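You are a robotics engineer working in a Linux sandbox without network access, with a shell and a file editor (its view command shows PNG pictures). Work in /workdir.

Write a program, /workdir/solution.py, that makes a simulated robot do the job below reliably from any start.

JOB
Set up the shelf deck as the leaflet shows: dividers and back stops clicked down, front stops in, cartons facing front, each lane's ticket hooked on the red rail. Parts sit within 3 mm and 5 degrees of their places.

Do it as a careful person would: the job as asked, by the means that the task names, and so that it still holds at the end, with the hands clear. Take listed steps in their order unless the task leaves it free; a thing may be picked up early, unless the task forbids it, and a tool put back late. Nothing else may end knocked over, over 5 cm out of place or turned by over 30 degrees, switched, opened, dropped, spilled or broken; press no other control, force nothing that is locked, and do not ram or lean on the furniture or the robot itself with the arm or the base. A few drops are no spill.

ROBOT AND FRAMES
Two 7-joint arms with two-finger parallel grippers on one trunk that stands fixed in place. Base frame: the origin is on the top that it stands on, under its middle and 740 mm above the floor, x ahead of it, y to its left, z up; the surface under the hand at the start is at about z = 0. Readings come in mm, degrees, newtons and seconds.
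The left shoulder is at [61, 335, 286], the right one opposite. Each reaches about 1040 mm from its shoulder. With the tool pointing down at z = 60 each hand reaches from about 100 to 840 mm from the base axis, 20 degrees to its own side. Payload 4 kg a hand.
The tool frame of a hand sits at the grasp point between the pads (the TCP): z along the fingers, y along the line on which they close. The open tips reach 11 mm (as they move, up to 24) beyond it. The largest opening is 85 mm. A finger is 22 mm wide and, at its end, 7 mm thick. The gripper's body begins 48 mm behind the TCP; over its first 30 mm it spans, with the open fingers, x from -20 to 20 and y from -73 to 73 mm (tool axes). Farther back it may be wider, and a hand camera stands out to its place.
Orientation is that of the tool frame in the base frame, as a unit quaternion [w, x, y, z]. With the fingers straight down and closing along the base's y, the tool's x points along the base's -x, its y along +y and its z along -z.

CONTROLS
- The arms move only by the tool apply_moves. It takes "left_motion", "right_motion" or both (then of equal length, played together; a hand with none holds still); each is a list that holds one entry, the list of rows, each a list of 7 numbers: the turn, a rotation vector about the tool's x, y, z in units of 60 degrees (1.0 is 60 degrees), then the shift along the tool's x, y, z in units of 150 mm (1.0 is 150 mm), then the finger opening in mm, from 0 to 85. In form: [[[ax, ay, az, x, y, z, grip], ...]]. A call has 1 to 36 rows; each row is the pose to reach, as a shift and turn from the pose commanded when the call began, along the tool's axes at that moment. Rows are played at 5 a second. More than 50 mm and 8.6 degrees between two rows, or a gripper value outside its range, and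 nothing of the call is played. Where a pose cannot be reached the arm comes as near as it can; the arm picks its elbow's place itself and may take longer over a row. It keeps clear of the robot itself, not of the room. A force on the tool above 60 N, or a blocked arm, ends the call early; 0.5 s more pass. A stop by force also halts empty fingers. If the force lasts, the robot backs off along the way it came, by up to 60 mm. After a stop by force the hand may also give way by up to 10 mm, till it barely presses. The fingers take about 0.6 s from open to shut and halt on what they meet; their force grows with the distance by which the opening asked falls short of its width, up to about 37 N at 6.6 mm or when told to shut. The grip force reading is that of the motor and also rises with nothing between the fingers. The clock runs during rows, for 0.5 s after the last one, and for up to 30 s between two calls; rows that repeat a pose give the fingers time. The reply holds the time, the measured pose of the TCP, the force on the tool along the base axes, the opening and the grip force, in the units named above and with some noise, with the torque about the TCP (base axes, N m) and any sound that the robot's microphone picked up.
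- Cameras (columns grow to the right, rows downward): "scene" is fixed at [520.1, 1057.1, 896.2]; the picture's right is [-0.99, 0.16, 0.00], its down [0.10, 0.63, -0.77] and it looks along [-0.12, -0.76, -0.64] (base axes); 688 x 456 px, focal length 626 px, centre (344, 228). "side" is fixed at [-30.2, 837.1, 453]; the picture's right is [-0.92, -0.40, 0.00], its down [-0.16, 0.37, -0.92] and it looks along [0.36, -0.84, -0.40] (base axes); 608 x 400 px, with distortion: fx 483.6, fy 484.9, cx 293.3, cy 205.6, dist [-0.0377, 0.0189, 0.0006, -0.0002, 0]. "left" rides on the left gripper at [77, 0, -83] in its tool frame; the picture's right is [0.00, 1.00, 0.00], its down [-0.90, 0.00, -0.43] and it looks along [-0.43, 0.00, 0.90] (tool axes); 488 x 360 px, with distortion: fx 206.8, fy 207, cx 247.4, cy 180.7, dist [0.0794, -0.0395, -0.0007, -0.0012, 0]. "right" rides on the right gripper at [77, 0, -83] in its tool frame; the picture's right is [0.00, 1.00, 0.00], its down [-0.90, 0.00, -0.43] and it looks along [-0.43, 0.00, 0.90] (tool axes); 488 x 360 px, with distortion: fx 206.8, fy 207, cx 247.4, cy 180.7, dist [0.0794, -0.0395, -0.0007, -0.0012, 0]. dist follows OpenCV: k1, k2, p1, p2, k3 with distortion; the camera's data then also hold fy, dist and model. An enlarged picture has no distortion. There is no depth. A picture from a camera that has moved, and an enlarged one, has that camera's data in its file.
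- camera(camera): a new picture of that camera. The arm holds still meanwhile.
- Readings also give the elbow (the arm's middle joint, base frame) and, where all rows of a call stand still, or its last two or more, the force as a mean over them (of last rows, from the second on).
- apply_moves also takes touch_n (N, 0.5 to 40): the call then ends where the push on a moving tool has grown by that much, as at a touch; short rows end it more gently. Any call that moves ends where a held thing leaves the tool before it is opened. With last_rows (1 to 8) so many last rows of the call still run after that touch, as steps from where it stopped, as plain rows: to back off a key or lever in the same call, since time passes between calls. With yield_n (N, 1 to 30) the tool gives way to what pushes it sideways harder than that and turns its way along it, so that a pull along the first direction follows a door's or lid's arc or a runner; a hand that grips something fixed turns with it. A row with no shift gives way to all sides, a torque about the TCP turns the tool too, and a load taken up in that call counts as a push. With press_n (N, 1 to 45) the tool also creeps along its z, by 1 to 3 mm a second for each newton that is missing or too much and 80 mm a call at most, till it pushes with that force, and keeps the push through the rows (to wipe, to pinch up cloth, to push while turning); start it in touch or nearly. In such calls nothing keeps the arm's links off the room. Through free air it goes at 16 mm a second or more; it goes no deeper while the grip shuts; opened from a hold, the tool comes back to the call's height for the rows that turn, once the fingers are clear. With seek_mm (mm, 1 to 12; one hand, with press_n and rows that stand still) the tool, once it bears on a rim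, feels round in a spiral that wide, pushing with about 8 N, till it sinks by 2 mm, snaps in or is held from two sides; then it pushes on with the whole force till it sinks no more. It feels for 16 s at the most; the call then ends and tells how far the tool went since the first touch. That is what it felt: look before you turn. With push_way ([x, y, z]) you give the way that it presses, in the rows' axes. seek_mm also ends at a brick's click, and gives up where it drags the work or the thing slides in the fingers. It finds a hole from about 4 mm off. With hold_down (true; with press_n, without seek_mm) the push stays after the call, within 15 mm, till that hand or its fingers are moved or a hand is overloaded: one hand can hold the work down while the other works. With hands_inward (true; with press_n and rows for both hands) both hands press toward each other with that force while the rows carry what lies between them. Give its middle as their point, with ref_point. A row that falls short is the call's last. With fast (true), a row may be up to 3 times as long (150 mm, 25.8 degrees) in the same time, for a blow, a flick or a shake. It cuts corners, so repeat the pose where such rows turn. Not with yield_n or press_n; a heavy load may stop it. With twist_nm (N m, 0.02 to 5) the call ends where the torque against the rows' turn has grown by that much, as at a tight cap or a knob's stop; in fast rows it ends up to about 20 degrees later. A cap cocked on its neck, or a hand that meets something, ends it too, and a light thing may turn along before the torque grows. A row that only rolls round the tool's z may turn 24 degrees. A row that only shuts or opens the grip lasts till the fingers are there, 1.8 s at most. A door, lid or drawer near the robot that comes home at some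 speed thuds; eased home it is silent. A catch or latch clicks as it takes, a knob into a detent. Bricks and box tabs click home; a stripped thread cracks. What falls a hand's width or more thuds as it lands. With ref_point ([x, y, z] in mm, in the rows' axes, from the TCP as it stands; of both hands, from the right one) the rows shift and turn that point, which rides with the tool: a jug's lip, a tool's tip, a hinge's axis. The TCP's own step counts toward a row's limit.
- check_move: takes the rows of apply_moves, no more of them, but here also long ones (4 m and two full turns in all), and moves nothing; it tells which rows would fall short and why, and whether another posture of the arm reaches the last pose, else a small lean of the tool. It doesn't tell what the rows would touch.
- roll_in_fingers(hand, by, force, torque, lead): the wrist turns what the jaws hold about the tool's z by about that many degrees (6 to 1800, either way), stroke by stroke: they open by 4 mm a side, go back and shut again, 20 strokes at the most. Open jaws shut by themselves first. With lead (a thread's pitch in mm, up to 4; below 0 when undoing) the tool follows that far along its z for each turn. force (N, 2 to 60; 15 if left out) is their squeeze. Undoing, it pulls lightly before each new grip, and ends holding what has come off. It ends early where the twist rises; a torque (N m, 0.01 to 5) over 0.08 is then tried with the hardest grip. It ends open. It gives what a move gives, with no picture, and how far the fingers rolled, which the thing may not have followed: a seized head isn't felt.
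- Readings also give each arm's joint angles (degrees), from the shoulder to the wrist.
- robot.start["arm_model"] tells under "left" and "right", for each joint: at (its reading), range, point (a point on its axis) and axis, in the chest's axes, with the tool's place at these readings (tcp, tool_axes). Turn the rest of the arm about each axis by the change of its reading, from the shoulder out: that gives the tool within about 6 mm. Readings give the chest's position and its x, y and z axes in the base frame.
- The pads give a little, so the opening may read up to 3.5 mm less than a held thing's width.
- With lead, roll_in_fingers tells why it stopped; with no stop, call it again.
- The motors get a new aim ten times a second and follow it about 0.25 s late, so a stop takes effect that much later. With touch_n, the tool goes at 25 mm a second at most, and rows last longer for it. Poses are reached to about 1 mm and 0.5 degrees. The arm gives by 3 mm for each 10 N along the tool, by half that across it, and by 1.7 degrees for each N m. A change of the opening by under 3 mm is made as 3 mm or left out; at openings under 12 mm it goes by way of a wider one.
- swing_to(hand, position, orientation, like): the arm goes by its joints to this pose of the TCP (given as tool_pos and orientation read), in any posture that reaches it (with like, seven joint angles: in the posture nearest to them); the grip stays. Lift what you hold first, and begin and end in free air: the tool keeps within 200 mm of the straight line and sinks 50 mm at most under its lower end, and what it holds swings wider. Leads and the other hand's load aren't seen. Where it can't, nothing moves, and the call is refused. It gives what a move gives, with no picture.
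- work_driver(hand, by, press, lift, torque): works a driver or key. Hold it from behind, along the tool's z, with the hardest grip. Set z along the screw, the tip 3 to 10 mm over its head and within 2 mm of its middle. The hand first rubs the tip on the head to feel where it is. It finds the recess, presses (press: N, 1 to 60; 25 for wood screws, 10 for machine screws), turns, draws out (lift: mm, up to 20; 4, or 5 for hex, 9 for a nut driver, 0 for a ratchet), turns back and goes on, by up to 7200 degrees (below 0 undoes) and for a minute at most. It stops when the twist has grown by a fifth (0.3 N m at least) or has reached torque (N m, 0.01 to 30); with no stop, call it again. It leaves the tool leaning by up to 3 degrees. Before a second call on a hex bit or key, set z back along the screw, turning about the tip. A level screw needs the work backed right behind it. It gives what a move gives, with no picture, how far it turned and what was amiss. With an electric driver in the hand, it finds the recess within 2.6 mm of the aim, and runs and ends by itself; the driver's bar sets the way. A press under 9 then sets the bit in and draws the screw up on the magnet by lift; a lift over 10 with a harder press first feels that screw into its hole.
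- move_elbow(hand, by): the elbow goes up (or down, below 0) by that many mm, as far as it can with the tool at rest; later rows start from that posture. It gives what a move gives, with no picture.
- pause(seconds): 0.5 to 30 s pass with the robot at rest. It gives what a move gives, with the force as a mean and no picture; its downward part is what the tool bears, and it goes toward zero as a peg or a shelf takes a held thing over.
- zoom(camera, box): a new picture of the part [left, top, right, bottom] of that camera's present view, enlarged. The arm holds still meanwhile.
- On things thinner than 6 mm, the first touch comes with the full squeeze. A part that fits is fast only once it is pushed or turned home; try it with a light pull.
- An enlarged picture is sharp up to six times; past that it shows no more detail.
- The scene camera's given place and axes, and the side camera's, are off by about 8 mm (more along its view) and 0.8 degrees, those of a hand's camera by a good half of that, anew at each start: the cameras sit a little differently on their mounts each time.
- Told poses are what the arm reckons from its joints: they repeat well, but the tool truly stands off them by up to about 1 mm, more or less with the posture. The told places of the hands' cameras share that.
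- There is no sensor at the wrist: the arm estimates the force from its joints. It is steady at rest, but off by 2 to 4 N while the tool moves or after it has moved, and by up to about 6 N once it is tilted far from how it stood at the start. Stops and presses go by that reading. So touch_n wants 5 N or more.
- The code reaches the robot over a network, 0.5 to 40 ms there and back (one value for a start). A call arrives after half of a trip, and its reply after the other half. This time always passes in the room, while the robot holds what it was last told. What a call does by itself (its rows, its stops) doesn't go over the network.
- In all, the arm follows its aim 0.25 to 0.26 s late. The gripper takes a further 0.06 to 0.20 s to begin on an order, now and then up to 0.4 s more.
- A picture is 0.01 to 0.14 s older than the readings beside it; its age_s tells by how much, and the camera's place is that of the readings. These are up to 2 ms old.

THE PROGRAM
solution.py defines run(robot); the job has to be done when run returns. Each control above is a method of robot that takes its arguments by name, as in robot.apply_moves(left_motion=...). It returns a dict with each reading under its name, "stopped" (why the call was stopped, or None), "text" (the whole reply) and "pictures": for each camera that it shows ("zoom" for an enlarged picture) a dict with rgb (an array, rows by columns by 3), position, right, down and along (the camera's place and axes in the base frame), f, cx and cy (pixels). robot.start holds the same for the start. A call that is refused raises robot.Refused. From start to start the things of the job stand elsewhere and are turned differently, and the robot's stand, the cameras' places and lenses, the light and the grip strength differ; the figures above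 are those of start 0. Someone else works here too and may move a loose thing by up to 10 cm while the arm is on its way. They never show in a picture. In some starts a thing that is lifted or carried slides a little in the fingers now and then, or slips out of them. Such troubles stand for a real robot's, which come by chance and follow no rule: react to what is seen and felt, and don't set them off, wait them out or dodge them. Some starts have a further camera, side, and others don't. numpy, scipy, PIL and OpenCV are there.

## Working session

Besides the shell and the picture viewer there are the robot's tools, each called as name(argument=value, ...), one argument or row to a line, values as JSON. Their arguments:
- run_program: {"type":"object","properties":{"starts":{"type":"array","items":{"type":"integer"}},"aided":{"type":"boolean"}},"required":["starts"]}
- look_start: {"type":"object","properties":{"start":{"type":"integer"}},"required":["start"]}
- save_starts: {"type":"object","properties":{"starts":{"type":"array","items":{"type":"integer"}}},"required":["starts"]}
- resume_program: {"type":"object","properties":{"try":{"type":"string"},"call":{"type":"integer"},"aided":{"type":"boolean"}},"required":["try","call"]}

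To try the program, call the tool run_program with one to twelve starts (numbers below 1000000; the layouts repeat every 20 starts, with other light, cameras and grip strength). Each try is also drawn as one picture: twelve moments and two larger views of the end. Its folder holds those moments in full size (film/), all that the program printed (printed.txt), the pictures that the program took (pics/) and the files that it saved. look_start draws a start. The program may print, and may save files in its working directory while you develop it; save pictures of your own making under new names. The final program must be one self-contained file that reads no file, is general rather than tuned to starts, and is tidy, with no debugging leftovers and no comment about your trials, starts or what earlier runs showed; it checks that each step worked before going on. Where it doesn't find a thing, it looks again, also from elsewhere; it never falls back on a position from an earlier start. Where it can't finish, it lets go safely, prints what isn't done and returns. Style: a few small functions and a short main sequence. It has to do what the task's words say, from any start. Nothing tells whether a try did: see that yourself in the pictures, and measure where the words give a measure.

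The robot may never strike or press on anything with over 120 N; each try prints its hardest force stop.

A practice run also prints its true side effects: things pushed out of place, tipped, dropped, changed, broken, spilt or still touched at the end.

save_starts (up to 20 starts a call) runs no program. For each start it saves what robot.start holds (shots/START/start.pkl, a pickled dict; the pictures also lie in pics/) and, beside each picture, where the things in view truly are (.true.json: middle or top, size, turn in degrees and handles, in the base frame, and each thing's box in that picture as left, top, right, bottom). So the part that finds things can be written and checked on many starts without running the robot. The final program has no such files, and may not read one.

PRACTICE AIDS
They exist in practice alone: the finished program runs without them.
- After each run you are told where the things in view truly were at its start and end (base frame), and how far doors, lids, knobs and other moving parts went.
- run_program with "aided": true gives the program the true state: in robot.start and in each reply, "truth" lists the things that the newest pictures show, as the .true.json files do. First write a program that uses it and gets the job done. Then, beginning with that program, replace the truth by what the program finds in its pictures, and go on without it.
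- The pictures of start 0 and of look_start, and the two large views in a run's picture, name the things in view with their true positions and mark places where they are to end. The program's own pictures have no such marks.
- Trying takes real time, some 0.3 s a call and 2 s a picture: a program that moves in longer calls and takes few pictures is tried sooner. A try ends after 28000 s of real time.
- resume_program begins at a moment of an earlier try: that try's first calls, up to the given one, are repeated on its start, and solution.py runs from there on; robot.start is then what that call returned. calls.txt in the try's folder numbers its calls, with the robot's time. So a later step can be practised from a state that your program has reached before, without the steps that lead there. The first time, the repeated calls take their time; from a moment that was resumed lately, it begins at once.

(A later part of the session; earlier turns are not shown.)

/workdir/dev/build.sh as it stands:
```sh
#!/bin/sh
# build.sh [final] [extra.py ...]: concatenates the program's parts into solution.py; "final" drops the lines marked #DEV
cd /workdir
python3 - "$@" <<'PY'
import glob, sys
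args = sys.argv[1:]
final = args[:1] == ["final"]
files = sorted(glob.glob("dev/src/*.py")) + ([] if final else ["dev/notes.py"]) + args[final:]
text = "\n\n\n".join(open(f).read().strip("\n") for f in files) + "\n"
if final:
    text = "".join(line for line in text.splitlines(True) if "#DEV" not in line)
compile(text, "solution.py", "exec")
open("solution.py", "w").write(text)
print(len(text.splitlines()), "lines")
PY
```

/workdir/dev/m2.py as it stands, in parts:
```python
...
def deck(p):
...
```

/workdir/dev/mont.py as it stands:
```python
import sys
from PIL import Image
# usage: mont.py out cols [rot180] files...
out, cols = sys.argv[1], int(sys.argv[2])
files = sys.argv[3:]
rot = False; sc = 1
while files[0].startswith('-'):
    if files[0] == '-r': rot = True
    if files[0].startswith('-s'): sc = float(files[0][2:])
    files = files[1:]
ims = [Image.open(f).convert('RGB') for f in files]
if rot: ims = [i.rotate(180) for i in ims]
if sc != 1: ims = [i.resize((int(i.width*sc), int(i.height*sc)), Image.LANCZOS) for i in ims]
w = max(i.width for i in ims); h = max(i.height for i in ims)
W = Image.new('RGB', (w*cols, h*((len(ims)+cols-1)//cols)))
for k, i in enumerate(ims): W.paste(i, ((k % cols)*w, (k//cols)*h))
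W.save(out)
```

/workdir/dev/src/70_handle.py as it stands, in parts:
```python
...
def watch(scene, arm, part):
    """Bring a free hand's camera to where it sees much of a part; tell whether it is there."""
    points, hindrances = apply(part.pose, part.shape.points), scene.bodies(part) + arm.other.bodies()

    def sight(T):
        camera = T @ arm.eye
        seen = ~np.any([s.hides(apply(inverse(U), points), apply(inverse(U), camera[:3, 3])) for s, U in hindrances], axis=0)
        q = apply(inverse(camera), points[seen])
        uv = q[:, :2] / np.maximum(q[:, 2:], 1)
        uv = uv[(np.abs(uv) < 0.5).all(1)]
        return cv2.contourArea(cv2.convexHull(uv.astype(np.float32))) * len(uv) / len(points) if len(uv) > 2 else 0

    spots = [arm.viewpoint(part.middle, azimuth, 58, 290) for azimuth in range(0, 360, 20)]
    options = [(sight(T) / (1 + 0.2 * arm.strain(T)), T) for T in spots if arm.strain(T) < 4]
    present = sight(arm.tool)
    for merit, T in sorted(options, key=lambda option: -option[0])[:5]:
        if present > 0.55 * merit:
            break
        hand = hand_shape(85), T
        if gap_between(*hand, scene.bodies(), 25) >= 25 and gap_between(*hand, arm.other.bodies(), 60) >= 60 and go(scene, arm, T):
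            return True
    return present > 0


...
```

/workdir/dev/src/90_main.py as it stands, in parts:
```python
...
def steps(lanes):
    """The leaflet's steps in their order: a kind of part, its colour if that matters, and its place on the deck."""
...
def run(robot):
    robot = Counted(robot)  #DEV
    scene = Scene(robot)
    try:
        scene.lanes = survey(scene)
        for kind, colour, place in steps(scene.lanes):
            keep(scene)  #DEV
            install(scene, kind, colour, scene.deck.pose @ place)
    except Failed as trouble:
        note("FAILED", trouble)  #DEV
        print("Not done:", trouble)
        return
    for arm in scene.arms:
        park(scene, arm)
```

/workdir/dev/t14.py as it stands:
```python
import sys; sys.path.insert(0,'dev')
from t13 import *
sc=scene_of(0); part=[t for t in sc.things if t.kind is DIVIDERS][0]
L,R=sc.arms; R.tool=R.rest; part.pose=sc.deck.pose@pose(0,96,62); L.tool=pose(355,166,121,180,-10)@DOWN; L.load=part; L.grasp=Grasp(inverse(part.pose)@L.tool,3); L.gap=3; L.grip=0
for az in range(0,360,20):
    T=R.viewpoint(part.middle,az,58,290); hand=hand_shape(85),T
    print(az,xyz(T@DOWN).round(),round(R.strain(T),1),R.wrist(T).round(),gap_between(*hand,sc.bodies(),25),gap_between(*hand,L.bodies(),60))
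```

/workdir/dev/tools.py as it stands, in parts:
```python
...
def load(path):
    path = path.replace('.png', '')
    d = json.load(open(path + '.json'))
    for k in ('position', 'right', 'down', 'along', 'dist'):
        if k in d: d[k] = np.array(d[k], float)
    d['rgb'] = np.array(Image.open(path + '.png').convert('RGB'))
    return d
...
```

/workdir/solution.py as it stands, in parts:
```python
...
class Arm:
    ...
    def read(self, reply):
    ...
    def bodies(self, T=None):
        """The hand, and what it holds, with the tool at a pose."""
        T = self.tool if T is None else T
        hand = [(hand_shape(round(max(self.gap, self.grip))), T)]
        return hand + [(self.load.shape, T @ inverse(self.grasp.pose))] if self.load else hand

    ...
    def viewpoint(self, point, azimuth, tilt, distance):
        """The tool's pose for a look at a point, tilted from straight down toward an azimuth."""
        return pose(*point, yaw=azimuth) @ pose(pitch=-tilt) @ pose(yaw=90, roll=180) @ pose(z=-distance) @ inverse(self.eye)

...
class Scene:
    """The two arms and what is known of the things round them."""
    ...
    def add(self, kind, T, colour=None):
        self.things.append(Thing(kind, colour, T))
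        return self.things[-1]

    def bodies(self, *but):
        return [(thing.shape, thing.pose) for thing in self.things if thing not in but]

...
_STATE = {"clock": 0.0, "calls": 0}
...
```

```bash
cd /workdir
python3 - <<'E'
p='dev/src/70_handle.py'; s=open(p).read()
s=s.replace("arm.viewpoint(part.middle, azimuth, 58, 290) for azimuth in range(0, 360, 20)]","arm.viewpoint(part.middle, azimuth, 62, 330) for azimuth in range(0, 360, 20)]")
s=s.replace("arm.other.bodies(), 60) >= 60","arm.other.bodies(), 45) >= 45").replace("option[0])[:5]:","option[0])[:7]:")
open(p,'w').write(s)
p='dev/src/90_main.py'; s=open(p).read()
s=s.replace('''    scene = Scene(robot)
    try:
        scene.lanes = survey(scene)
        for kind, colour, place in steps(scene.lanes):
''','''    scene = Scene(robot)
    try:
        scene.lanes = survey(scene)
        for kind, colour, place in steps(scene.lanes):
            if any(t.seat is not None and t.kind is kind and np.linalg.norm(t.seat[:3, 3] - (scene.deck.pose @ place)[:3, 3]) < 9 for t in scene.things): continue  #DEV
''')
open(p,'w').write(s)
E
sed -i 's/58,290/62,330/' dev/t14.py; python3 dev/t14.py | head -9
cat > dev/resume.py <<'E'
"""resume.py RUN_DIR CALL [extra.py]: builds solution.py so that it goes on from the state saved at that call"""
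import sys, pickle, subprocess, base64, re
run, call = sys.argv[1], int(sys.argv[2])
st = pickle.load(open(f'/workdir/runs/{run}/state{call:03d}.pkl', 'rb'))
for l in st['lens']: l['rgb'] = l['rgb'].shape
s = int(re.search(r'start(\d+)', run).group(1))
start = pickle.load(open(f'/workdir/shots/{s % 20}/start.pkl', 'rb'))
st['model'] = {k: start[k] for k in ('arm_model', 'chest position')}
open('/workdir/dev/_resume.py', 'w').write(f'''
import base64
_ST = _pickle.loads(base64.b64decode({base64.b64encode(pickle.dumps(st))!r}))
_run = run
def survey(scene):
    kinds = {{k.name: k for k in globals().values() if isinstance(k, Kind)}}
    for a, m, e, s in zip(scene.arms, _ST["mounts"], _ST["eyes"], _ST["shoulders"]):
        a.mount, a.eye, a.shoulder = m, e, s
    for n, c, T, seat in _ST["things"]:
        scene.add(kinds[n], T, c).seat = seat
    scene.deck = scene.things[0]
    return _ST["lanes"]
def run(robot):
    reply = robot.pause(seconds=0.5)
    for l in _ST["lens"]: l["rgb"] = np.zeros(l["rgb"], np.uint8)
    robot.start = dict(reply, pictures=dict(zip(("left", "right"), _ST["lens"])), **_ST["model"])
    _STATE["calls"] = {call} + 1
    _run(robot)
''')
subprocess.run(['sh', '/workdir/dev/build.sh', 'dev/_resume.py'] + sys.argv[3:])
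E
sed -n 60,80p runs/011_start0/calls.txt; python3 dev/resume.py 011_start0 65
```

```text
0 [174. 166. 224.  -0. -36.   0.] 0.6 [70. 65.] 25 60
20 [184. 104. 224.  20. -36.   0.] 0.1 [51. 70.] 25 60
40 [216.  50. 224.  40. -36.   0.] 0.0 [30. 83.] 25 60
60 [263.  10. 224.  60. -36.   0.] inf [   6. -168.] 25 60
80 [322. -12. 224.  80. -36.   0.] 0.0 [ 31. -82.] 25 60
100 [385. -12. 224. 100. -36.   0.] 0.0 [ 52. -70.] 25 60
120 [443.  10. 224. 120. -36.   0.] 0.0 [ 71. -65.] 25 60
140 [491.  50. 224. 140. -36.   0.] 0.5 [ 93. -62.] 25 46.17507083481276
160 [522. 104. 224. 160. -36.   0.] inf [124. -65.] 24.344353415584493 31.641456946204674
60 66.9 s check_move
61 71.4 s apply_moves
62 73.3 s swing_to
63 92.2 s check_move
64 98.2 s apply_moves
65 98.2 s zoom
66 98.4 s check_move
67 104.5 s apply_moves
68 104.5 s zoom
69 104.5 s camera
70 106.5 s apply_moves
71 107.6 s apply_moves
72 109.1 s apply_moves
73 110.6 s apply_moves
74 110.6 s check_move
75 114.0 s apply_moves
76 114.1 s zoom
1365 lines
```

resume_program(
  try="011_start0",
  call=65,
)

```text
start 0: the program ran to its end; ended at 568 s after 371 calls; force stops 0; side effects: si green0 is still touched; picture: runs/012_start0/film.png
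truly, at the start (base frame, mm): front stop middle [304.0, -169.0, 28.0], turned -76.0 degrees; serum carton middle [538.0, -181.0, 50.0], turned -91.0 degrees; serum carton middle [613.0, -150.0, 50.0], turned -68.0 degrees; price ticket middle [199.0, -210.0, 39.0], turned -103.0 degrees; front stop middle [323.0, -244.0, 28.0], turned -76.0 degrees; serum carton middle [431.0, -123.0, 50.0], turned -97.0 degrees; serum carton middle [561.0, -275.0, 50.0], turned -96.0 degrees; price ticket middle [181.0, -286.0, 39.0], turned -103.0 degrees; front stop middle [343.0, -320.0, 28.0], turned -76.0 degrees; serum carton middle [415.0, -251.0, 50.0], turned -73.0 degrees; serum carton middle [498.0, -48.0, 50.0], turned -72.0 degrees; price ticket middle [217.0, -134.0, 39.0], turned -103.0 degrees; lane divider middle [229.0, 238.0, 29.0], turned -106.0 degrees; lane divider middle [223.0, 304.0, 29.0], turned -94.0 degrees; lane divider middle [310.0, 345.0, 29.0], turned -90.0 degrees; lane divider middle [267.0, 406.0, 29.0], turned -107.0 degrees
truly, at the end (base frame, mm): front stop middle [291.0, 134.0, 45.0], turned -90.0 degrees; serum carton middle [347.0, 134.0, 84.0], turned -90.0 degrees; serum carton middle [311.0, 134.0, 84.0], turned -89.0 degrees; price ticket middle [199.0, -210.0, 39.0], turned -103.0 degrees; front stop middle [291.0, 7.0, 45.0], turned -91.0 degrees; serum carton middle [313.0, 68.0, 141.0], turned -88.0 degrees; serum carton middle [347.0, 70.0, 84.0], turned -89.0 degrees; price ticket middle [181.0, -286.0, 39.0], turned -103.0 degrees; front stop middle [291.0, 70.0, 45.0], turned 90.0 degrees; serum carton middle [312.0, 6.0, 84.0], turned -89.0 degrees; serum carton middle [347.0, 7.0, 84.0], turned -91.0 degrees; price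 ticket middle [217.0, -134.0, 39.0], turned -103.0 degrees; lane divider middle [353.0, 38.0, 63.0], turned -90.0 degrees; lane divider middle [353.0, -26.0, 63.0], turned -90.0 degrees; lane divider middle [353.0, 166.0, 63.0], turned -90.0 degrees; lane divider middle [353.0, 102.0, 63.0], turned -90.0 degrees
Not done: the carton does not go in
```

```bash
cd /workdir; grep -v -E "option|  go " runs/012_start0/log.txt | cut -c1-230
```

```text
  62 c66    0.0 plan divider grey [310.4 345.0 0.00 -179.7 0.00 0.00] left total 0.32 w 3 pick [312.5 345.0 58.9 -179.7 -10.0 0.00] put [355.4 165.9 92.8 -180.0 -10.0 0.03]  crowd 0.00 0.00
  67 c69  105.4   seen 0.67 [-0.64 0.21 0.07] 0.36
  70 c72  108.5   at [0.33 -0.11 -0.43 0.03 0.12 -0.04]
  71 c73  109.8   grip 3.0 31.2 [-0.40 -0.20 0.80]
  81 c80  118.0    anchor left 0.91 [-0.13 0.50 -0.15]
  81 c80  118.0    anchor right 0.96 [0.04 0.26 0.20]
  81 c80  118.0   hold [[0.68 [0.10 0.07 -0.94 0.28 0.10 -0.21]] [0.68 [0.10 0.07 -0.93 0.28 0.10 -0.21]]]
  83 c81  119.9   gate [0.18 -0.71 -0.47 0.09 -0.26 0.23]
  85 c82  121.4   touch 2.13 [-0.48 -0.02] [-0.30 1.40 1.00]
  86 c83  122.5    heard snap
  86 c83  122.5   pressed True 0.94 [-3.5 3.4 21.1]
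  92 c89  128.1    anchor left 0.96 [-0.19 -0.04 -0.37]
  92 c89  128.1    anchor right 0.96 [-0.09 0.42 -0.00]
  92 c89  128.1   sits 0.68 [0.18 0.09 0.44 -0.21 -0.24 -0.02] 0.48 0.32
  92 c89  128.1 plan divider grey [266.8 405.8 0.00 163.3 0.00 0.00] left total 0.71 w 3 pick [268.8 405.2 58.9 163.3 -10.0 0.00] put [355.4 101.9 92.8 -180.0 -10.0 0.03]  crowd 0.00 0.00
  94 c92  130.6   seen 0.65 [0.38 0.95 0.20] 0.61
  97 c95  133.9   at [0.52 0.09 0.06 -0.09 -0.34 0.38]
  98 c96  135.2   grip 3.0 31.5 [-0.10 -1.30 0.60]
 104 c101 140.7    anchor left 0.91 [-0.30 0.45 -0.32]
 105 c101 140.7    anchor right 0.90 [-0.05 0.33 0.10]
 105 c101 140.7   hold [[0.68 [-0.04 0.18 -0.25 0.43 0.38 0.09]] [0.68 [-0.04 0.18 -0.25 0.43 0.38 0.09]]]
 107 c102 142.6   gate [0.44 -0.18 -0.57 0.25 0.43 0.13]
 109 c103 144.1   touch 1.78 [-0.32 -0.22] [-0.40 -1.30 2.90]
 110 c104 145.2    heard snap
 110 c104 145.2   pressed True 0.59 [-4.0 1.00 21.7]
 116 c110 151.0    anchor left 0.96 [-0.30 0.36 -0.26]
 116 c110 151.0    anchor right 0.92 [0.02 0.27 0.20]
 116 c110 151.0   sits 0.71 [0.24 0.04 0.56 -0.31 -0.13 0.04] 0.62 0.34
 117 c110 151.0 plan divider grey [229.9 236.9 0.00 -16.1 0.00 0.00] left total 1.24 w 3 pick [231.9 236.3 58.9 163.9 -10.0 0.00] put [355.5 37.9 92.9 -180.0 -10.0 0.03]  crowd 0.00 0.00
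 118 c113 153.1   seen 0.69 [-0.50 1.01 -0.17] 0.36
 121 c116 156.4   at [-0.05 -0.05 0.21 -0.27 -0.14 0.08]
 123 c117 157.9   grip 3.0 31.7 [0.10 -0.40 0.90]
 133 c122 164.7    anchor left 0.91 [-0.72 0.44 -0.49]
 133 c122 164.7    anchor right 0.80 [-0.21 0.15 0.09]
 133 c122 164.7   hold [[0.66 [0.12 0.09 -1.16 -0.14 0.31 -0.12]] [0.66 [0.12 0.09 -1.16 -0.14 0.31 -0.12]]]
 135 c123 166.6   gate [0.10 0.48 0.03 0.08 0.44 0.07]
 138 c124 168.1   touch 2.06 [0.05 -0.04] [-0.10 0.00 1.90]
 140 c125 169.2    heard snap
 140 c125 169.2   pressed True 1.25 [-4.2 3.4 21.3]
 146 c131 174.8    anchor left 0.97 [-0.30 0.37 -0.23]
 146 c131 174.8    anchor right 0.92 [-0.03 0.23 0.25]
 146 c131 174.8   sits 0.68 [-0.14 -0.13 0.83 0.13 0.08 -0.03] 0.86 0.15
 147 c131 174.8 plan divider grey [223.1 303.3 0.00 176.4 0.00 0.00] left total 1.45 w 3 pick [227.2 303.0 58.3 176.4 -20.0 0.00] put [357.5 -26.1 92.4 -180.0 -20.0 0.03]  crowd 0.00 0.00
 151 c133 181.6   parked right [-3.3 -2.80 10.3 104.9 0.60 77.9 13.2]
 154 c136 183.9   seen 0.69 [-1.03 1.41 -0.03] 0.34
 157 c139 187.3   at [-0.62 0.77 0.42 -0.10 0.04 0.01]
 159 c140 188.6   grip 3.0 31.5 [1.40 -1.10 0.30]
 173 c147 197.6    anchor left 0.88 [-1.16 0.65 -0.49]
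 173 c147 197.6    anchor right 0.87 [-0.72 0.85 -0.23]
 173 c147 197.6   hold [[0.68 [0.64 1.13 -1.49 0.01 0.02 -0.28]] [0.68 [0.64 1.13 -1.49 0.01 0.02 -0.28]]]
 175 c148 199.4   gate [0.27 -0.41 -0.63 -0.12 0.15 0.25]
 178 c149 200.9   touch 2.50 [0.01 -0.06] [-0.30 -0.50 1.50]
 181 c151 203.1    heard snap
 181 c151 203.1   pressed True 1.22 [-5.6 7.5 33.3]
 188 c157 208.5    anchor left 0.97 [-1.15 0.46 -0.45]
 188 c157 208.5    anchor right 0.80 [-0.58 0.73 -0.35]
 188 c157 208.5   sits 0.70 [0.00 0.24 0.84 -0.07 -0.27 -0.00] 0.89 0.28
 188 c157 208.5 plan back stop black [425.6 225.7 0.00 -0.83 0.00 0.00] left total 0.00 w 4 pick [407.6 225.9 76.1 89.2 0.00 0.00] put [367.3 134.0 110.0 90.0 0.03 -0.02]  crowd 0.00 0.00
 192 c160 212.6   seen 0.99 [0.89 1.07 -0.49] 0.69
 195 c163 215.7   at [0.06 0.09 0.23 0.01 0.04 -0.06]
 196 c164 217.0   grip 4.1 33.2 [0.90 -0.50 0.70]
 203 c169 221.3    anchor left 0.96 [0.49 -0.02 -0.54]
 203 c169 221.3    anchor right 0.95 [-0.78 -0.08 0.02]
 203 c169 221.3   hold [[0.94 [0.31 -0.43 -0.47 -0.03 0.73 -0.78]] [0.94 [0.31 -0.43 -0.47 -0.02 0.72 -0.78]]]
 206 c170 223.8   gate [-0.26 -0.02 -0.44 0.27 0.17 -0.04]
 208 c171 225.4   touch 1.10 [0.34 -0.12] [0.60 -0.30 2.00]
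 211 c173 227.6    heard snap
 211 c173 227.6   pressed True -0.24 [-8.2 3.5 33.8]
 225 c182 242.8    anchor left 1.00 [0.47 0.00 0.07]
 225 c182 242.8    anchor right 0.95 [1.03 0.10 0.07]
 225 c182 242.8   sits 0.99 [0.30 -0.19 -0.10 -0.09 0.12 -0.23] 0.41 0.27
 225 c182 242.8 plan back stop black [389.9 290.6 0.00 22.8 0.00 0.00] left total 0.05 w 4 pick [373.3 283.6 76.1 112.8 0.00 0.00] put [367.3 70.0 110.1 90.0 0.03 -0.02]  crowd 0.00 0.00
 227 c185 244.6   seen 0.98 [0.56 0.86 -0.62] 0.21
 230 c188 247.7   at [0.20 -0.29 0.03 -0.12 0.08 -0.26]
 232 c189 249.2   grip 4.1 32.8 [0.90 -1.20 2.00]
 240 c194 254.2    anchor left 1.00 [0.56 0.08 -0.31]
 240 c194 254.2    anchor right 0.97 [0.50 0.10 0.33]
 240 c194 254.2   hold [[0.90 [-0.02 -0.92 -1.60 0.13 0.37 -0.58]] [0.89 [-0.01 -0.95 -1.62 0.09 0.36 -0.56]]]
 243 c195 256.6   gate [-0.51 0.15 0.05 -0.05 -0.30 0.05]
 245 c196 258.2   touch 1.76 [-0.10 -0.16] [0.60 0.10 1.30]
 249 c198 260.4    heard snap
 249 c198 260.4   pressed True 0.51 [-6.4 5.6 33.0]
 256 c204 265.8    anchor left 1.00 [0.18 0.00 0.03]
 256 c204 265.8    anchor right 0.00 [0.00 0.00 0.00]
 256 c204 265.8   sits 0.94 [1.10 -0.32 0.39 -0.25 -0.46 -0.32] 0.91 0.62
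 256 c204 265.8 plan back stop black [418.9 379.2 20.0 0.00 -90.0 -142.5] left total 20.4 w 9 pick [422.5 382.0 48.2 127.5 0.00 -0.00] put [367.4 3.7 109.9 -90.0 10.0 0.02] HANDOVER crowd 0.00 0.00
 259 c207 268.7   seen 1.00 [0.92 1.23 -0.88] 0.35
 262 c210 272.0   at [0.12 0.22 0.21 -0.01 0.27 -0.01]
 263 c211 273.5   grip 8.9 37.1 [0.30 -1.20 1.00]
 285 c219 286.3   hold [[0.85 [-0.10 -0.27 -0.98 -0.26 -0.25 -0.55]] [0.84 [-0.10 -0.30 -1.01 -0.29 -0.28 -0.52]]]
 288 c220 288.9   taker at [1.18 0.14 0.47 0.12 0.20 -0.17]
 290 c221 290.4   grip 4.1 33.1 [-3.5 -0.80 0.00]
 302 c226 300.5   parked left [-2.50 -2.90 11.3 105.0 0.50 77.8 13.7]
 312 c232 307.6    anchor right 0.95 [-0.61 -0.32 -0.14]
 312 c232 307.6    anchor left 0.96 [0.13 -1.37 -0.66]
 312 c232 307.6   hold [[0.96 [0.72 0.82 -0.31 -0.04 -0.03 0.40]] [0.96 [0.72 0.82 -0.31 -0.04 -0.03 0.40]]]
 315 c233 310.0   gate [0.41 0.23 -0.63 0.06 0.30 0.13]
 317 c234 311.5   touch 2.40 [0.43 0.60] [-0.10 -1.40 0.80]
 321 c236 313.7    heard snap
 321 c236 313.7   pressed True 1.06 [-7.7 -8.4 33.2]
 327 c242 319.1    anchor right 1.00 [-0.52 -0.00 -0.08]
 327 c242 319.1    anchor left 1.00 [0.09 -0.69 -0.65]
 327 c242 319.1   sits 0.96 [-0.17 0.11 0.43 0.36 0.07 -0.09] 0.46 0.37
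 328 c242 319.1 plan front stop None [304.4 -169.4 5.0 -165.8 0.00 0.00] right total 1.73 w 3 pick [304.4 -169.4 57.1 -75.8 0.00 0.00] put [291.2 133.9 76.0 -90.0 -0.03 0.02]  crowd 0.00 1.08
 330 c245 321.4   seen 0.72 [-0.43 0.24 0.16] 0.53
 332 c248 324.5   at [-0.10 0.28 0.02 -0.14 -0.01 0.18]
 334 c249 326.1   grip 3.0 31.9 [0.20 -1.40 0.20]
 344 c256 333.1    anchor right 0.96 [-0.26 -0.00 0.02]
 344 c256 333.1    anchor left 0.98 [-0.05 -0.74 -0.46]
 345 c256 333.1   hold [[0.89 [-0.01 0.49 -0.32 0.33 -0.19 0.06]] [0.89 [-0.01 0.49 -0.32 0.33 -0.19 0.06]]]
 348 c257 335.6   gate [0.05 0.17 0.54 0.09 -0.24 0.25]
 349 c258 336.8   touch 9.9 [-0.10 -0.06] [-2.00 -0.70 -0.30]
 381 c259 354.7   SOUGHT -1.84 [-0.42 -0.09] [-4.4 1.20 4.4]
 390 c265 360.8    anchor right 0.88 [-0.37 -0.00 -0.88]
 390 c265 360.8    anchor left 0.99 [0.20 -0.73 -0.17]
 390 c265 360.8   sits 0.90 [1.94 -0.57 -0.68 -0.44 -3.2 -0.82] 1.04 3.3
 390 c265 360.8 plan front stop None [342.6 -320.7 5.0 -165.8 0.00 0.00] right total 1.53 w 3 pick [342.6 -320.7 57.1 104.2 -0.00 0.00] put [291.3 69.9 76.0 -90.0 -0.03 0.02]  crowd 0.00 1.08
 395 c268 366.6   seen 0.80 [0.21 0.68 0.16] 0.75
 398 c271 369.7   at [-0.33 -0.32 -0.18 -0.20 -0.18 -0.05]
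 400 c272 371.2   grip 3.0 31.7 [-0.50 -0.60 -0.80]
 411 c277 379.6    anchor right 1.00 [-0.26 -0.14 0.14]
 411 c277 379.6    anchor left 0.96 [0.15 -0.39 -0.20]
 412 c277 379.6   hold [[0.83 [0.00 0.19 -0.75 0.97 -2.36 0.50]] [0.84 [0.01 0.19 -0.76 0.97 -2.38 0.49]]]
 415 c278 382.0   gate [-0.29 -0.51 0.32 0.21 -0.20 -0.06]
 417 c279 383.3   touch 11.6 [0.11 -0.86] [-1.70 -2.20 0.80]
 425 c280 387.8    STOPPED stopped in row 3 (right hand): it sank and bears again, or is held from two sides; the commanded pose is now the measured one
 425 c280 387.8   SOUGHT -0.83 [-0.95 -1.01] [0.40 -3.1 0.40]
 432 c286 393.8    anchor right 0.71 [-0.23 -0.00 -0.32]
 432 c286 393.8    anchor left 0.67 [-0.51 -0.00 0.17]
 432 c286 393.8   sits 0.77 [0.76 -0.44 -1.83 -0.14 -2.28 0.02] 1.89 2.29
 432 c286 393.8 plan front stop None [323.5 -245.0 5.0 -165.8 0.00 0.00] right total 1.61 w 3 pick [323.5 -245.0 57.1 -75.8 0.00 0.00] put [291.3 5.9 76.1 -90.0 -0.03 0.02]  crowd 0.00 1.08
 434 c289 396.5   seen 0.77 [0.22 0.29 0.16] 0.46
 437 c292 399.6   at [-0.04 0.79 0.22 0.17 -0.06 -0.14]
 439 c293 401.1   grip 3.0 31.6 [-2.50 -0.60 -0.80]
 448 c298 406.3    anchor right 0.98 [-0.11 0.22 -0.13]
 448 c298 406.3    anchor left 0.00 [0.00 0.00 0.00]
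 448 c298 406.3   hold [[0.86 [-0.22 0.89 -1.38 0.43 -0.49 -0.98]] [0.86 [-0.22 0.89 -1.38 0.43 -0.49 -0.98]]]
 451 c299 408.7   gate [-0.59 0.10 -0.75 0.20 -0.16 0.09]
 453 c300 410.0   touch 10.3 [-0.59 -0.04] [-1.40 -0.40 0.50]
 460 c301 413.8    STOPPED stopped in row 3 (right hand): it sank and bears again, or is held from two sides; the commanded pose is now the measured one
 460 c301 413.8   SOUGHT -0.35 [-0.28 -0.46] [-1.10 -1.80 0.10]
 468 c307 419.4    anchor right 0.98 [-0.03 0.14 0.37]
 468 c307 419.4    anchor left 0.00 [0.00 0.00 0.00]
 468 c307 419.4   sits 0.79 [-0.88 0.75 -2.56 0.11 1.76 -0.23] 2.67 1.78
 468 c307 419.4 plan carton pink [538.4 -181.2 0.00 -0.56 0.00 0.00] right total 0.38 w 56 pick [538.4 -181.2 101.6 179.4 0.00 0.00] put [346.8 134.0 135.6 -180.0 0.02 0.03]  crowd 0.00 0.07
 471 c310 423.3   seen 0.93 [-0.97 0.37 -1.75] 0.35
 474 c313 426.2   at [0.09 -0.55 -0.33 0.19 0.22 -0.10]
 475 c314 427.5   grip 55.5 6.2 [-0.20 -2.80 0.40]
 482 c319 432.9    anchor right 0.98 [-0.36 -0.24 -0.02]
 482 c319 432.9    anchor left 0.83 [0.07 -0.42 0.16]
 482 c319 432.9   hold [[0.72 [-0.29 -0.83 -0.36 -0.35 0.69 0.28]] [0.72 [-0.29 -0.83 -0.36 -0.35 0.69 0.28]]]
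 482 c319 432.9    print carton pink [342.9 133.7 140.9 -0.03 -0.70 -0.54] -0.15 -0.35
 487 c320 436.9   gate [-0.09 0.73 0.62 0.17 -0.24 0.08]
 491 c321 439.8   touch -1.12 [0.20 0.28] [-2.00 -1.10 -1.70]
 495 c326 443.6    anchor right 1.00 [-0.47 0.24 -0.29]
 495 c326 443.6    anchor left 0.76 [0.20 -0.57 -0.24]
 495 c326 443.6   sits 0.89 [0.72 0.46 -0.20 0.03 -0.34 0.23] 0.63 0.41
 495 c326 443.6 plan carton blue [498.8 -47.9 -0.00 19.1 0.00 0.00] right total 0.05 w 56 pick [498.8 -47.9 101.6 -160.9 0.00 0.00] put [346.9 6.0 135.6 -180.0 0.02 0.03]  crowd 0.00 0.05
 498 c329 446.0   seen 0.90 [-2.61 -0.68 -1.09] 1.02
 500 c332 448.9   at [-0.78 0.50 -0.17 0.14 -0.08 -0.04]
 501 c333 450.2   grip 55.5 7.5 [-1.30 -1.60 0.70]
 508 c337 455.0    check: left hand would fall short: row 16, 17 (row 16: the arm would meet the robot's body; short by 0.0 mm and 11.0 degrees; another posture of the arm reaches the last pose)
 513 c341 457.7    anchor right 0.98 [-0.44 -0.15 -0.27]
 513 c341 457.7    anchor left 0.90 [0.30 -0.57 -0.28]
 513 c341 457.7   hold [[0.71 [0.14 0.58 -0.37 -0.05 1.06 -0.16]] [0.70 [0.13 0.57 -0.34 -0.07 1.07 -0.19]]]
 513 c341 457.7    print carton blue [345.7 4.5 140.3 0.37 -0.79 -0.54] 0.23 -0.25
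 518 c342 461.7   gate [-0.55 -0.26 -0.35 0.18 -0.02 0.02]
 521 c343 464.6   touch -0.64 [-0.08 0.98] [-2.00 -1.40 1.90]
 525 c347 468.3    check: left hand would fall short: row 15, 16, 17, 18, 19 (row 15: joint 4 at its end (1 is at the shoulder); short by 4.0 mm and 111.0 degrees; another posture of the arm reaches the last pose)
 528 c351 470.2    anchor right 0.83 [-0.64 0.14 -0.36]
 528 c351 470.2    anchor left 0.00 [0.00 0.00 0.00]
 528 c351 470.2   sits 0.87 [0.73 1.44 -0.11 0.14 0.10 -1.44] 1.55 1.45
 528 c351 470.2 plan carton green [561.1 -274.4 0.00 -5.9 0.00 0.00] right total 0.81 w 34 pick [561.1 -274.4 105.0 -95.9 -0.00 0.00] put [346.8 70.0 139.0 -90.0 -0.03 0.02]  crowd 0.00 0.79
 531 c354 473.7   seen 0.82 [-0.19 -1.18 -1.91] 0.39
 534 c357 476.8   at [-0.61 0.20 -0.17 0.04 0.22 -0.32]
 535 c358 478.1   grip 33.7 9.6 [0.30 -1.50 0.30]
 544 c363 484.1    anchor right 0.96 [-0.12 -0.36 0.11]
 544 c363 484.1    anchor left 0.88 [-0.58 -0.89 -0.65]
 544 c363 484.1   hold [[0.76 [1.31 0.28 -2.85 0.08 0.14 -0.01]] [0.73 [1.35 0.05 -2.79 0.09 0.22 0.41]]]
 544 c363 484.1    print carton green [344.8 71.8 142.4 -0.23 0.05 0.24] 0.17 -0.26
 548 c364 488.1   gate [0.08 -0.07 0.04 0.14 -0.13 -0.30]
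 552 c365 491.0   touch 0.86 [1.15 -0.05] [-0.20 -3.0 3.1]
 557 c370 495.4    anchor right 0.95 [-0.34 0.45 -0.06]
 557 c370 495.4    anchor left 0.00 [0.00 0.00 0.00]
 557 c370 495.4   sits 0.99 [1.11 -0.67 -0.14 0.12 0.10 0.12] 1.43 0.20
 557 c370 495.4 plan carton pink [613.4 -150.3 0.00 22.6 0.00 0.00] right total 2.91 w 56 pick [611.5 -151.1 101.4 -157.4 10.0 -0.00] put [309.3 133.9 135.4 -180.0 10.0 0.03]  crowd 0.16 2.11
 560 c373 498.7   seen 0.99 [-0.20 0.15 -1.50] 0.37
 563 c376 501.8   at [-0.81 0.76 0.41 -0.09 -0.28 -0.15]
 564 c377 503.1   grip 55.5 6.4 [-1.80 -2.10 0.40]
 575 c384 511.4    anchor right 1.00 [0.23 -0.18 0.05]
 575 c384 511.4    anchor left 0.70 [0.89 1.72 0.11]
 575 c384 511.4   hold [[0.70 [0.78 0.82 -1.19 0.09 -0.21 0.30]] [0.70 [0.78 0.82 -1.19 0.09 -0.21 0.30]]]
 575 c384 511.4    print carton pink [309.9 134.4 139.4 -0.23 -0.08 -0.28] 0.11 -0.17
 579 c385 515.4   gate [-0.26 -0.05 0.58 0.15 0.06 0.37]
 582 c386 518.3   touch 0.09 [0.25 -0.33] [-1.00 -0.20 3.8]
 587 c391 522.2    anchor right 0.94 [-0.29 0.15 -0.00]
 587 c391 522.2    anchor left 0.68 [-1.28 -0.53 0.37]
 587 c391 522.2   sits 0.62 [0.26 0.10 -0.37 -0.09 0.43 -1.07] 0.75 1.16
 587 c391 522.2 plan carton blue [414.8 -251.5 0.00 17.1 0.00 0.00] right total 1.09 w 56 pick [414.8 -251.5 101.6 -162.9 0.00 0.00] put [311.4 5.9 135.6 -180.0 0.02 0.03]  crowd 0.00 1.09
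 590 c394 525.6   seen 0.88 [-1.67 -0.54 -0.93] 0.62
 593 c397 528.7   at [0.41 -0.31 -0.22 0.02 -0.02 -0.16]
 594 c398 530.0   grip 55.5 7.1 [-0.40 -0.90 0.20]
 601 c402 535.2    check: left hand would fall short: row 16, 17, 18, 19, 20 (row 16: the arm would meet the robot's body; short by 3.0 mm and 60.0 degrees; another posture of the arm reaches the last pose)
 602 c403 535.2    check: left hand would fall short: row 15, 16, 17, 18, 19, 20, 21, 22 (row 15: joint 6, 7 at its end (1 is at the shoulder); short by 3.0 mm and 11.0 degrees; another posture of the arm reaches the last pose)
 603 c404 535.2    check: left hand would fall short: row 15, 16, 17, 18, 19, 20, 21, 22 (row 15: joint 6, 7 at its end (1 is at the shoulder); short by 3.0 mm and 11.0 degrees; another posture of the arm reaches the last pose)
 604 c405 535.2    check: left hand would fall short: row 15, 16, 17, 18, 19, 20, 21, 22 (row 15: joint 6, 7 at its end (1 is at the shoulder); short by 3.0 mm and 11.0 degrees; another posture of the arm reaches the last pose)
 605 c406 535.2    check: left hand would fall short: row 19, 20, 21, 22 (row 19: the arm would meet the robot's body; short by 6.0 mm and 7.0 degrees; another posture of the arm reaches the last pose)
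 606 c407 535.2    check: left hand would fall short: row 19, 20, 21, 22 (row 19: the arm would meet the robot's body; short by 6.0 mm and 7.0 degrees; another posture of the arm reaches the last pose)
 607 c408 535.2    check: left hand would fall short: row 19, 20, 21, 22 (row 19: the arm would meet the robot's body; short by 11.0 mm and 7.0 degrees; another posture of the arm reaches the last pose)
 610 c412 537.0    anchor right 0.98 [-0.26 0.11 -0.45]
 610 c412 537.0    anchor left 1.00 [0.68 -0.57 0.06]
 610 c412 537.0   hold [[0.74 [0.51 -0.19 -0.99 0.32 0.08 0.16]] [0.74 [0.51 -0.19 -0.99 0.32 0.08 0.16]]]
 610 c412 537.0    print carton blue [309.8 7.6 140.2 -0.20 -0.33 0.42] 0.15 -0.30
 615 c413 540.9   gate [-0.29 0.18 0.06 -0.01 0.20 0.24]
 619 c414 543.8   touch 0.14 [0.05 -0.09] [-0.60 -2.00 3.5]
 624 c418 548.2    check: left hand would fall short: row 15, 16, 17, 18, 19 (row 15: joint 4 at its end (1 is at the shoulder); short by 4.0 mm and 130.0 degrees; another posture of the arm reaches the last pose)
 627 c422 551.0    anchor right 1.00 [0.06 0.00 0.01]
 627 c422 551.0    anchor left 1.00 [0.24 -0.05 0.08]
 627 c422 551.0   sits 0.86 [1.08 -0.38 -0.34 -0.38 -0.13 0.71] 1.02 0.81
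 628 c422 551.0 plan carton green [430.8 -123.3 -0.00 -7.2 0.00 0.00] right total 13.2 w 56 pick [430.8 -123.3 107.6 172.8 0.00 0.00] put [311.3 69.9 154.6 -180.0 0.02 0.03]  crowd 0.00 5.2
 630 c425 553.3   seen 0.93 [-2.45 0.50 -1.80] 0.60
 633 c428 556.1   at [-0.17 0.09 -0.39 0.10 -0.08 -0.13]
 635 c429 557.5   grip 55.5 7.6 [-1.40 -0.20 1.20]
 642 c434 562.5    anchor right 1.00 [0.63 -0.40 -0.09]
 642 c434 562.5    anchor left 1.00 [0.47 0.12 0.14]
 642 c434 562.5   hold [[0.75 [-0.53 -0.81 -0.17 0.25 0.42 2.12]] [0.74 [-0.78 -1.02 -0.60 -0.00 0.55 2.38]]]
 642 c434 562.5    print carton green [308.8 72.1 153.1 -2.02 -0.48 0.49] 0.00 -0.20
 647 c435 566.5   gate [-0.01 0.45 -1.89 -0.28 -0.11 0.22]
 649 c436 567.7   touch 39.8 [0.64 0.25] [-1.20 0.70 -1.70]
 649 c436 567.7 FAILED the carton does not go in
```

View /workdir/runs/012_start0/film.png

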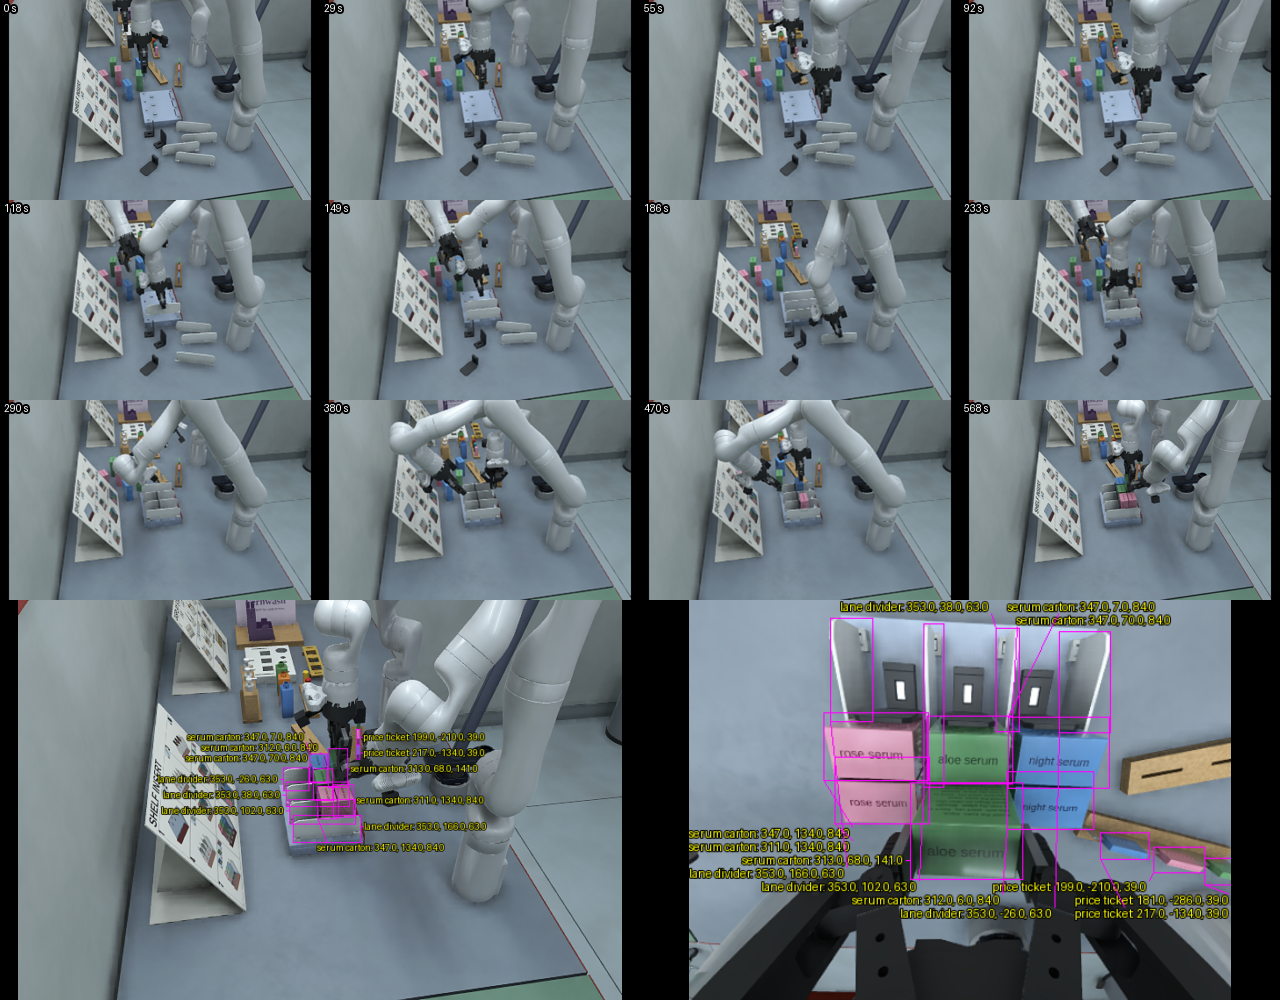

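```bash
cd /workdir; ls runs/012_start0 | tr '\n' ' '; cd runs/012_start0; python3 ../../dev/mont.py ../../view/a.png 2 s434_hold*.jpg s363_hold* s319_hold* s341_hold* s428* s425_pick* s354_pick* s256_hold* s277_hold* 2>/dev/null || python3 ../../dev/mont.py ../../view/a.png 2 s434_hold*.jpg s363_hold* s319_hold* s341_hold* s425_pick* s354_pick* s256_hold* s277_hold*
```

```text
calls.txt film film.png log.txt pics printed.txt s070_pickdivider.jpg s080_holddivider.jpg s089_sitsdivider.jpg s093_pickdivider.jpg s101_holddivider.jpg s110_sitsdivider.jpg s114_pickdivider.jpg s122_holddivider.jpg s131_sitsdivider.jpg s137_pickdivider.jpg s147_holddivider.jpg s157_sitsdivider.jpg s161_pickbackstop.jpg s169_holdbackstop.jpg s182_sitsbackstop.jpg s186_pickbackstop.jpg s194_holdbackstop.jpg s204_sitsbackstop.jpg s208_pickbackstop.jpg s219_holdbackstop.jpg s232_holdbackstop.jpg s242_sitsbackstop.jpg s246_pickfrontstop.jpg s256_holdfrontstop.jpg s265_sitsfrontstop.jpg s269_pickfrontstop.jpg s277_holdfrontstop.jpg s286_sitsfrontstop.jpg s290_pickfrontstop.jpg s298_holdfrontstop.jpg s307_sitsfrontstop.jpg s311_pickcarton.jpg s319_holdcarton.jpg s326_sitscarton.jpg s330_pickcarton.jpg s341_holdcarton.jpg s351_sitscarton.jpg s355_pickcarton.jpg s363_holdcarton.jpg s370_sitscarton.jpg s374_pickcarton.jpg s384_holdcarton.jpg s391_sitscarton.jpg s395_pickcarton.jpg s412_holdcarton.jpg s422_sitscarton.jpg s426_pickcarton.jpg s434_holdcarton.jpg solution.py state066.pkl state089.pkl state110.pkl state131.pkl state157.pkl state182.pkl state204.pkl state242.pkl state265.pkl state286.pkl state307.pkl state326.pkl state351.pkl state370.pkl state391.pkl state422.pkl Traceback (most recent call last):
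  File "/workdir/runs/012_start0/../../dev/mont.py", line 11, in <module>
    ims = [Image.open(f).convert('RGB') for f in files]
           ~~~~~~~~~~^^^
    fp = builtins.open(filename, "rb")
FileNotFoundError: [Errno 2] No such file or directory: 's425_pick*'
```

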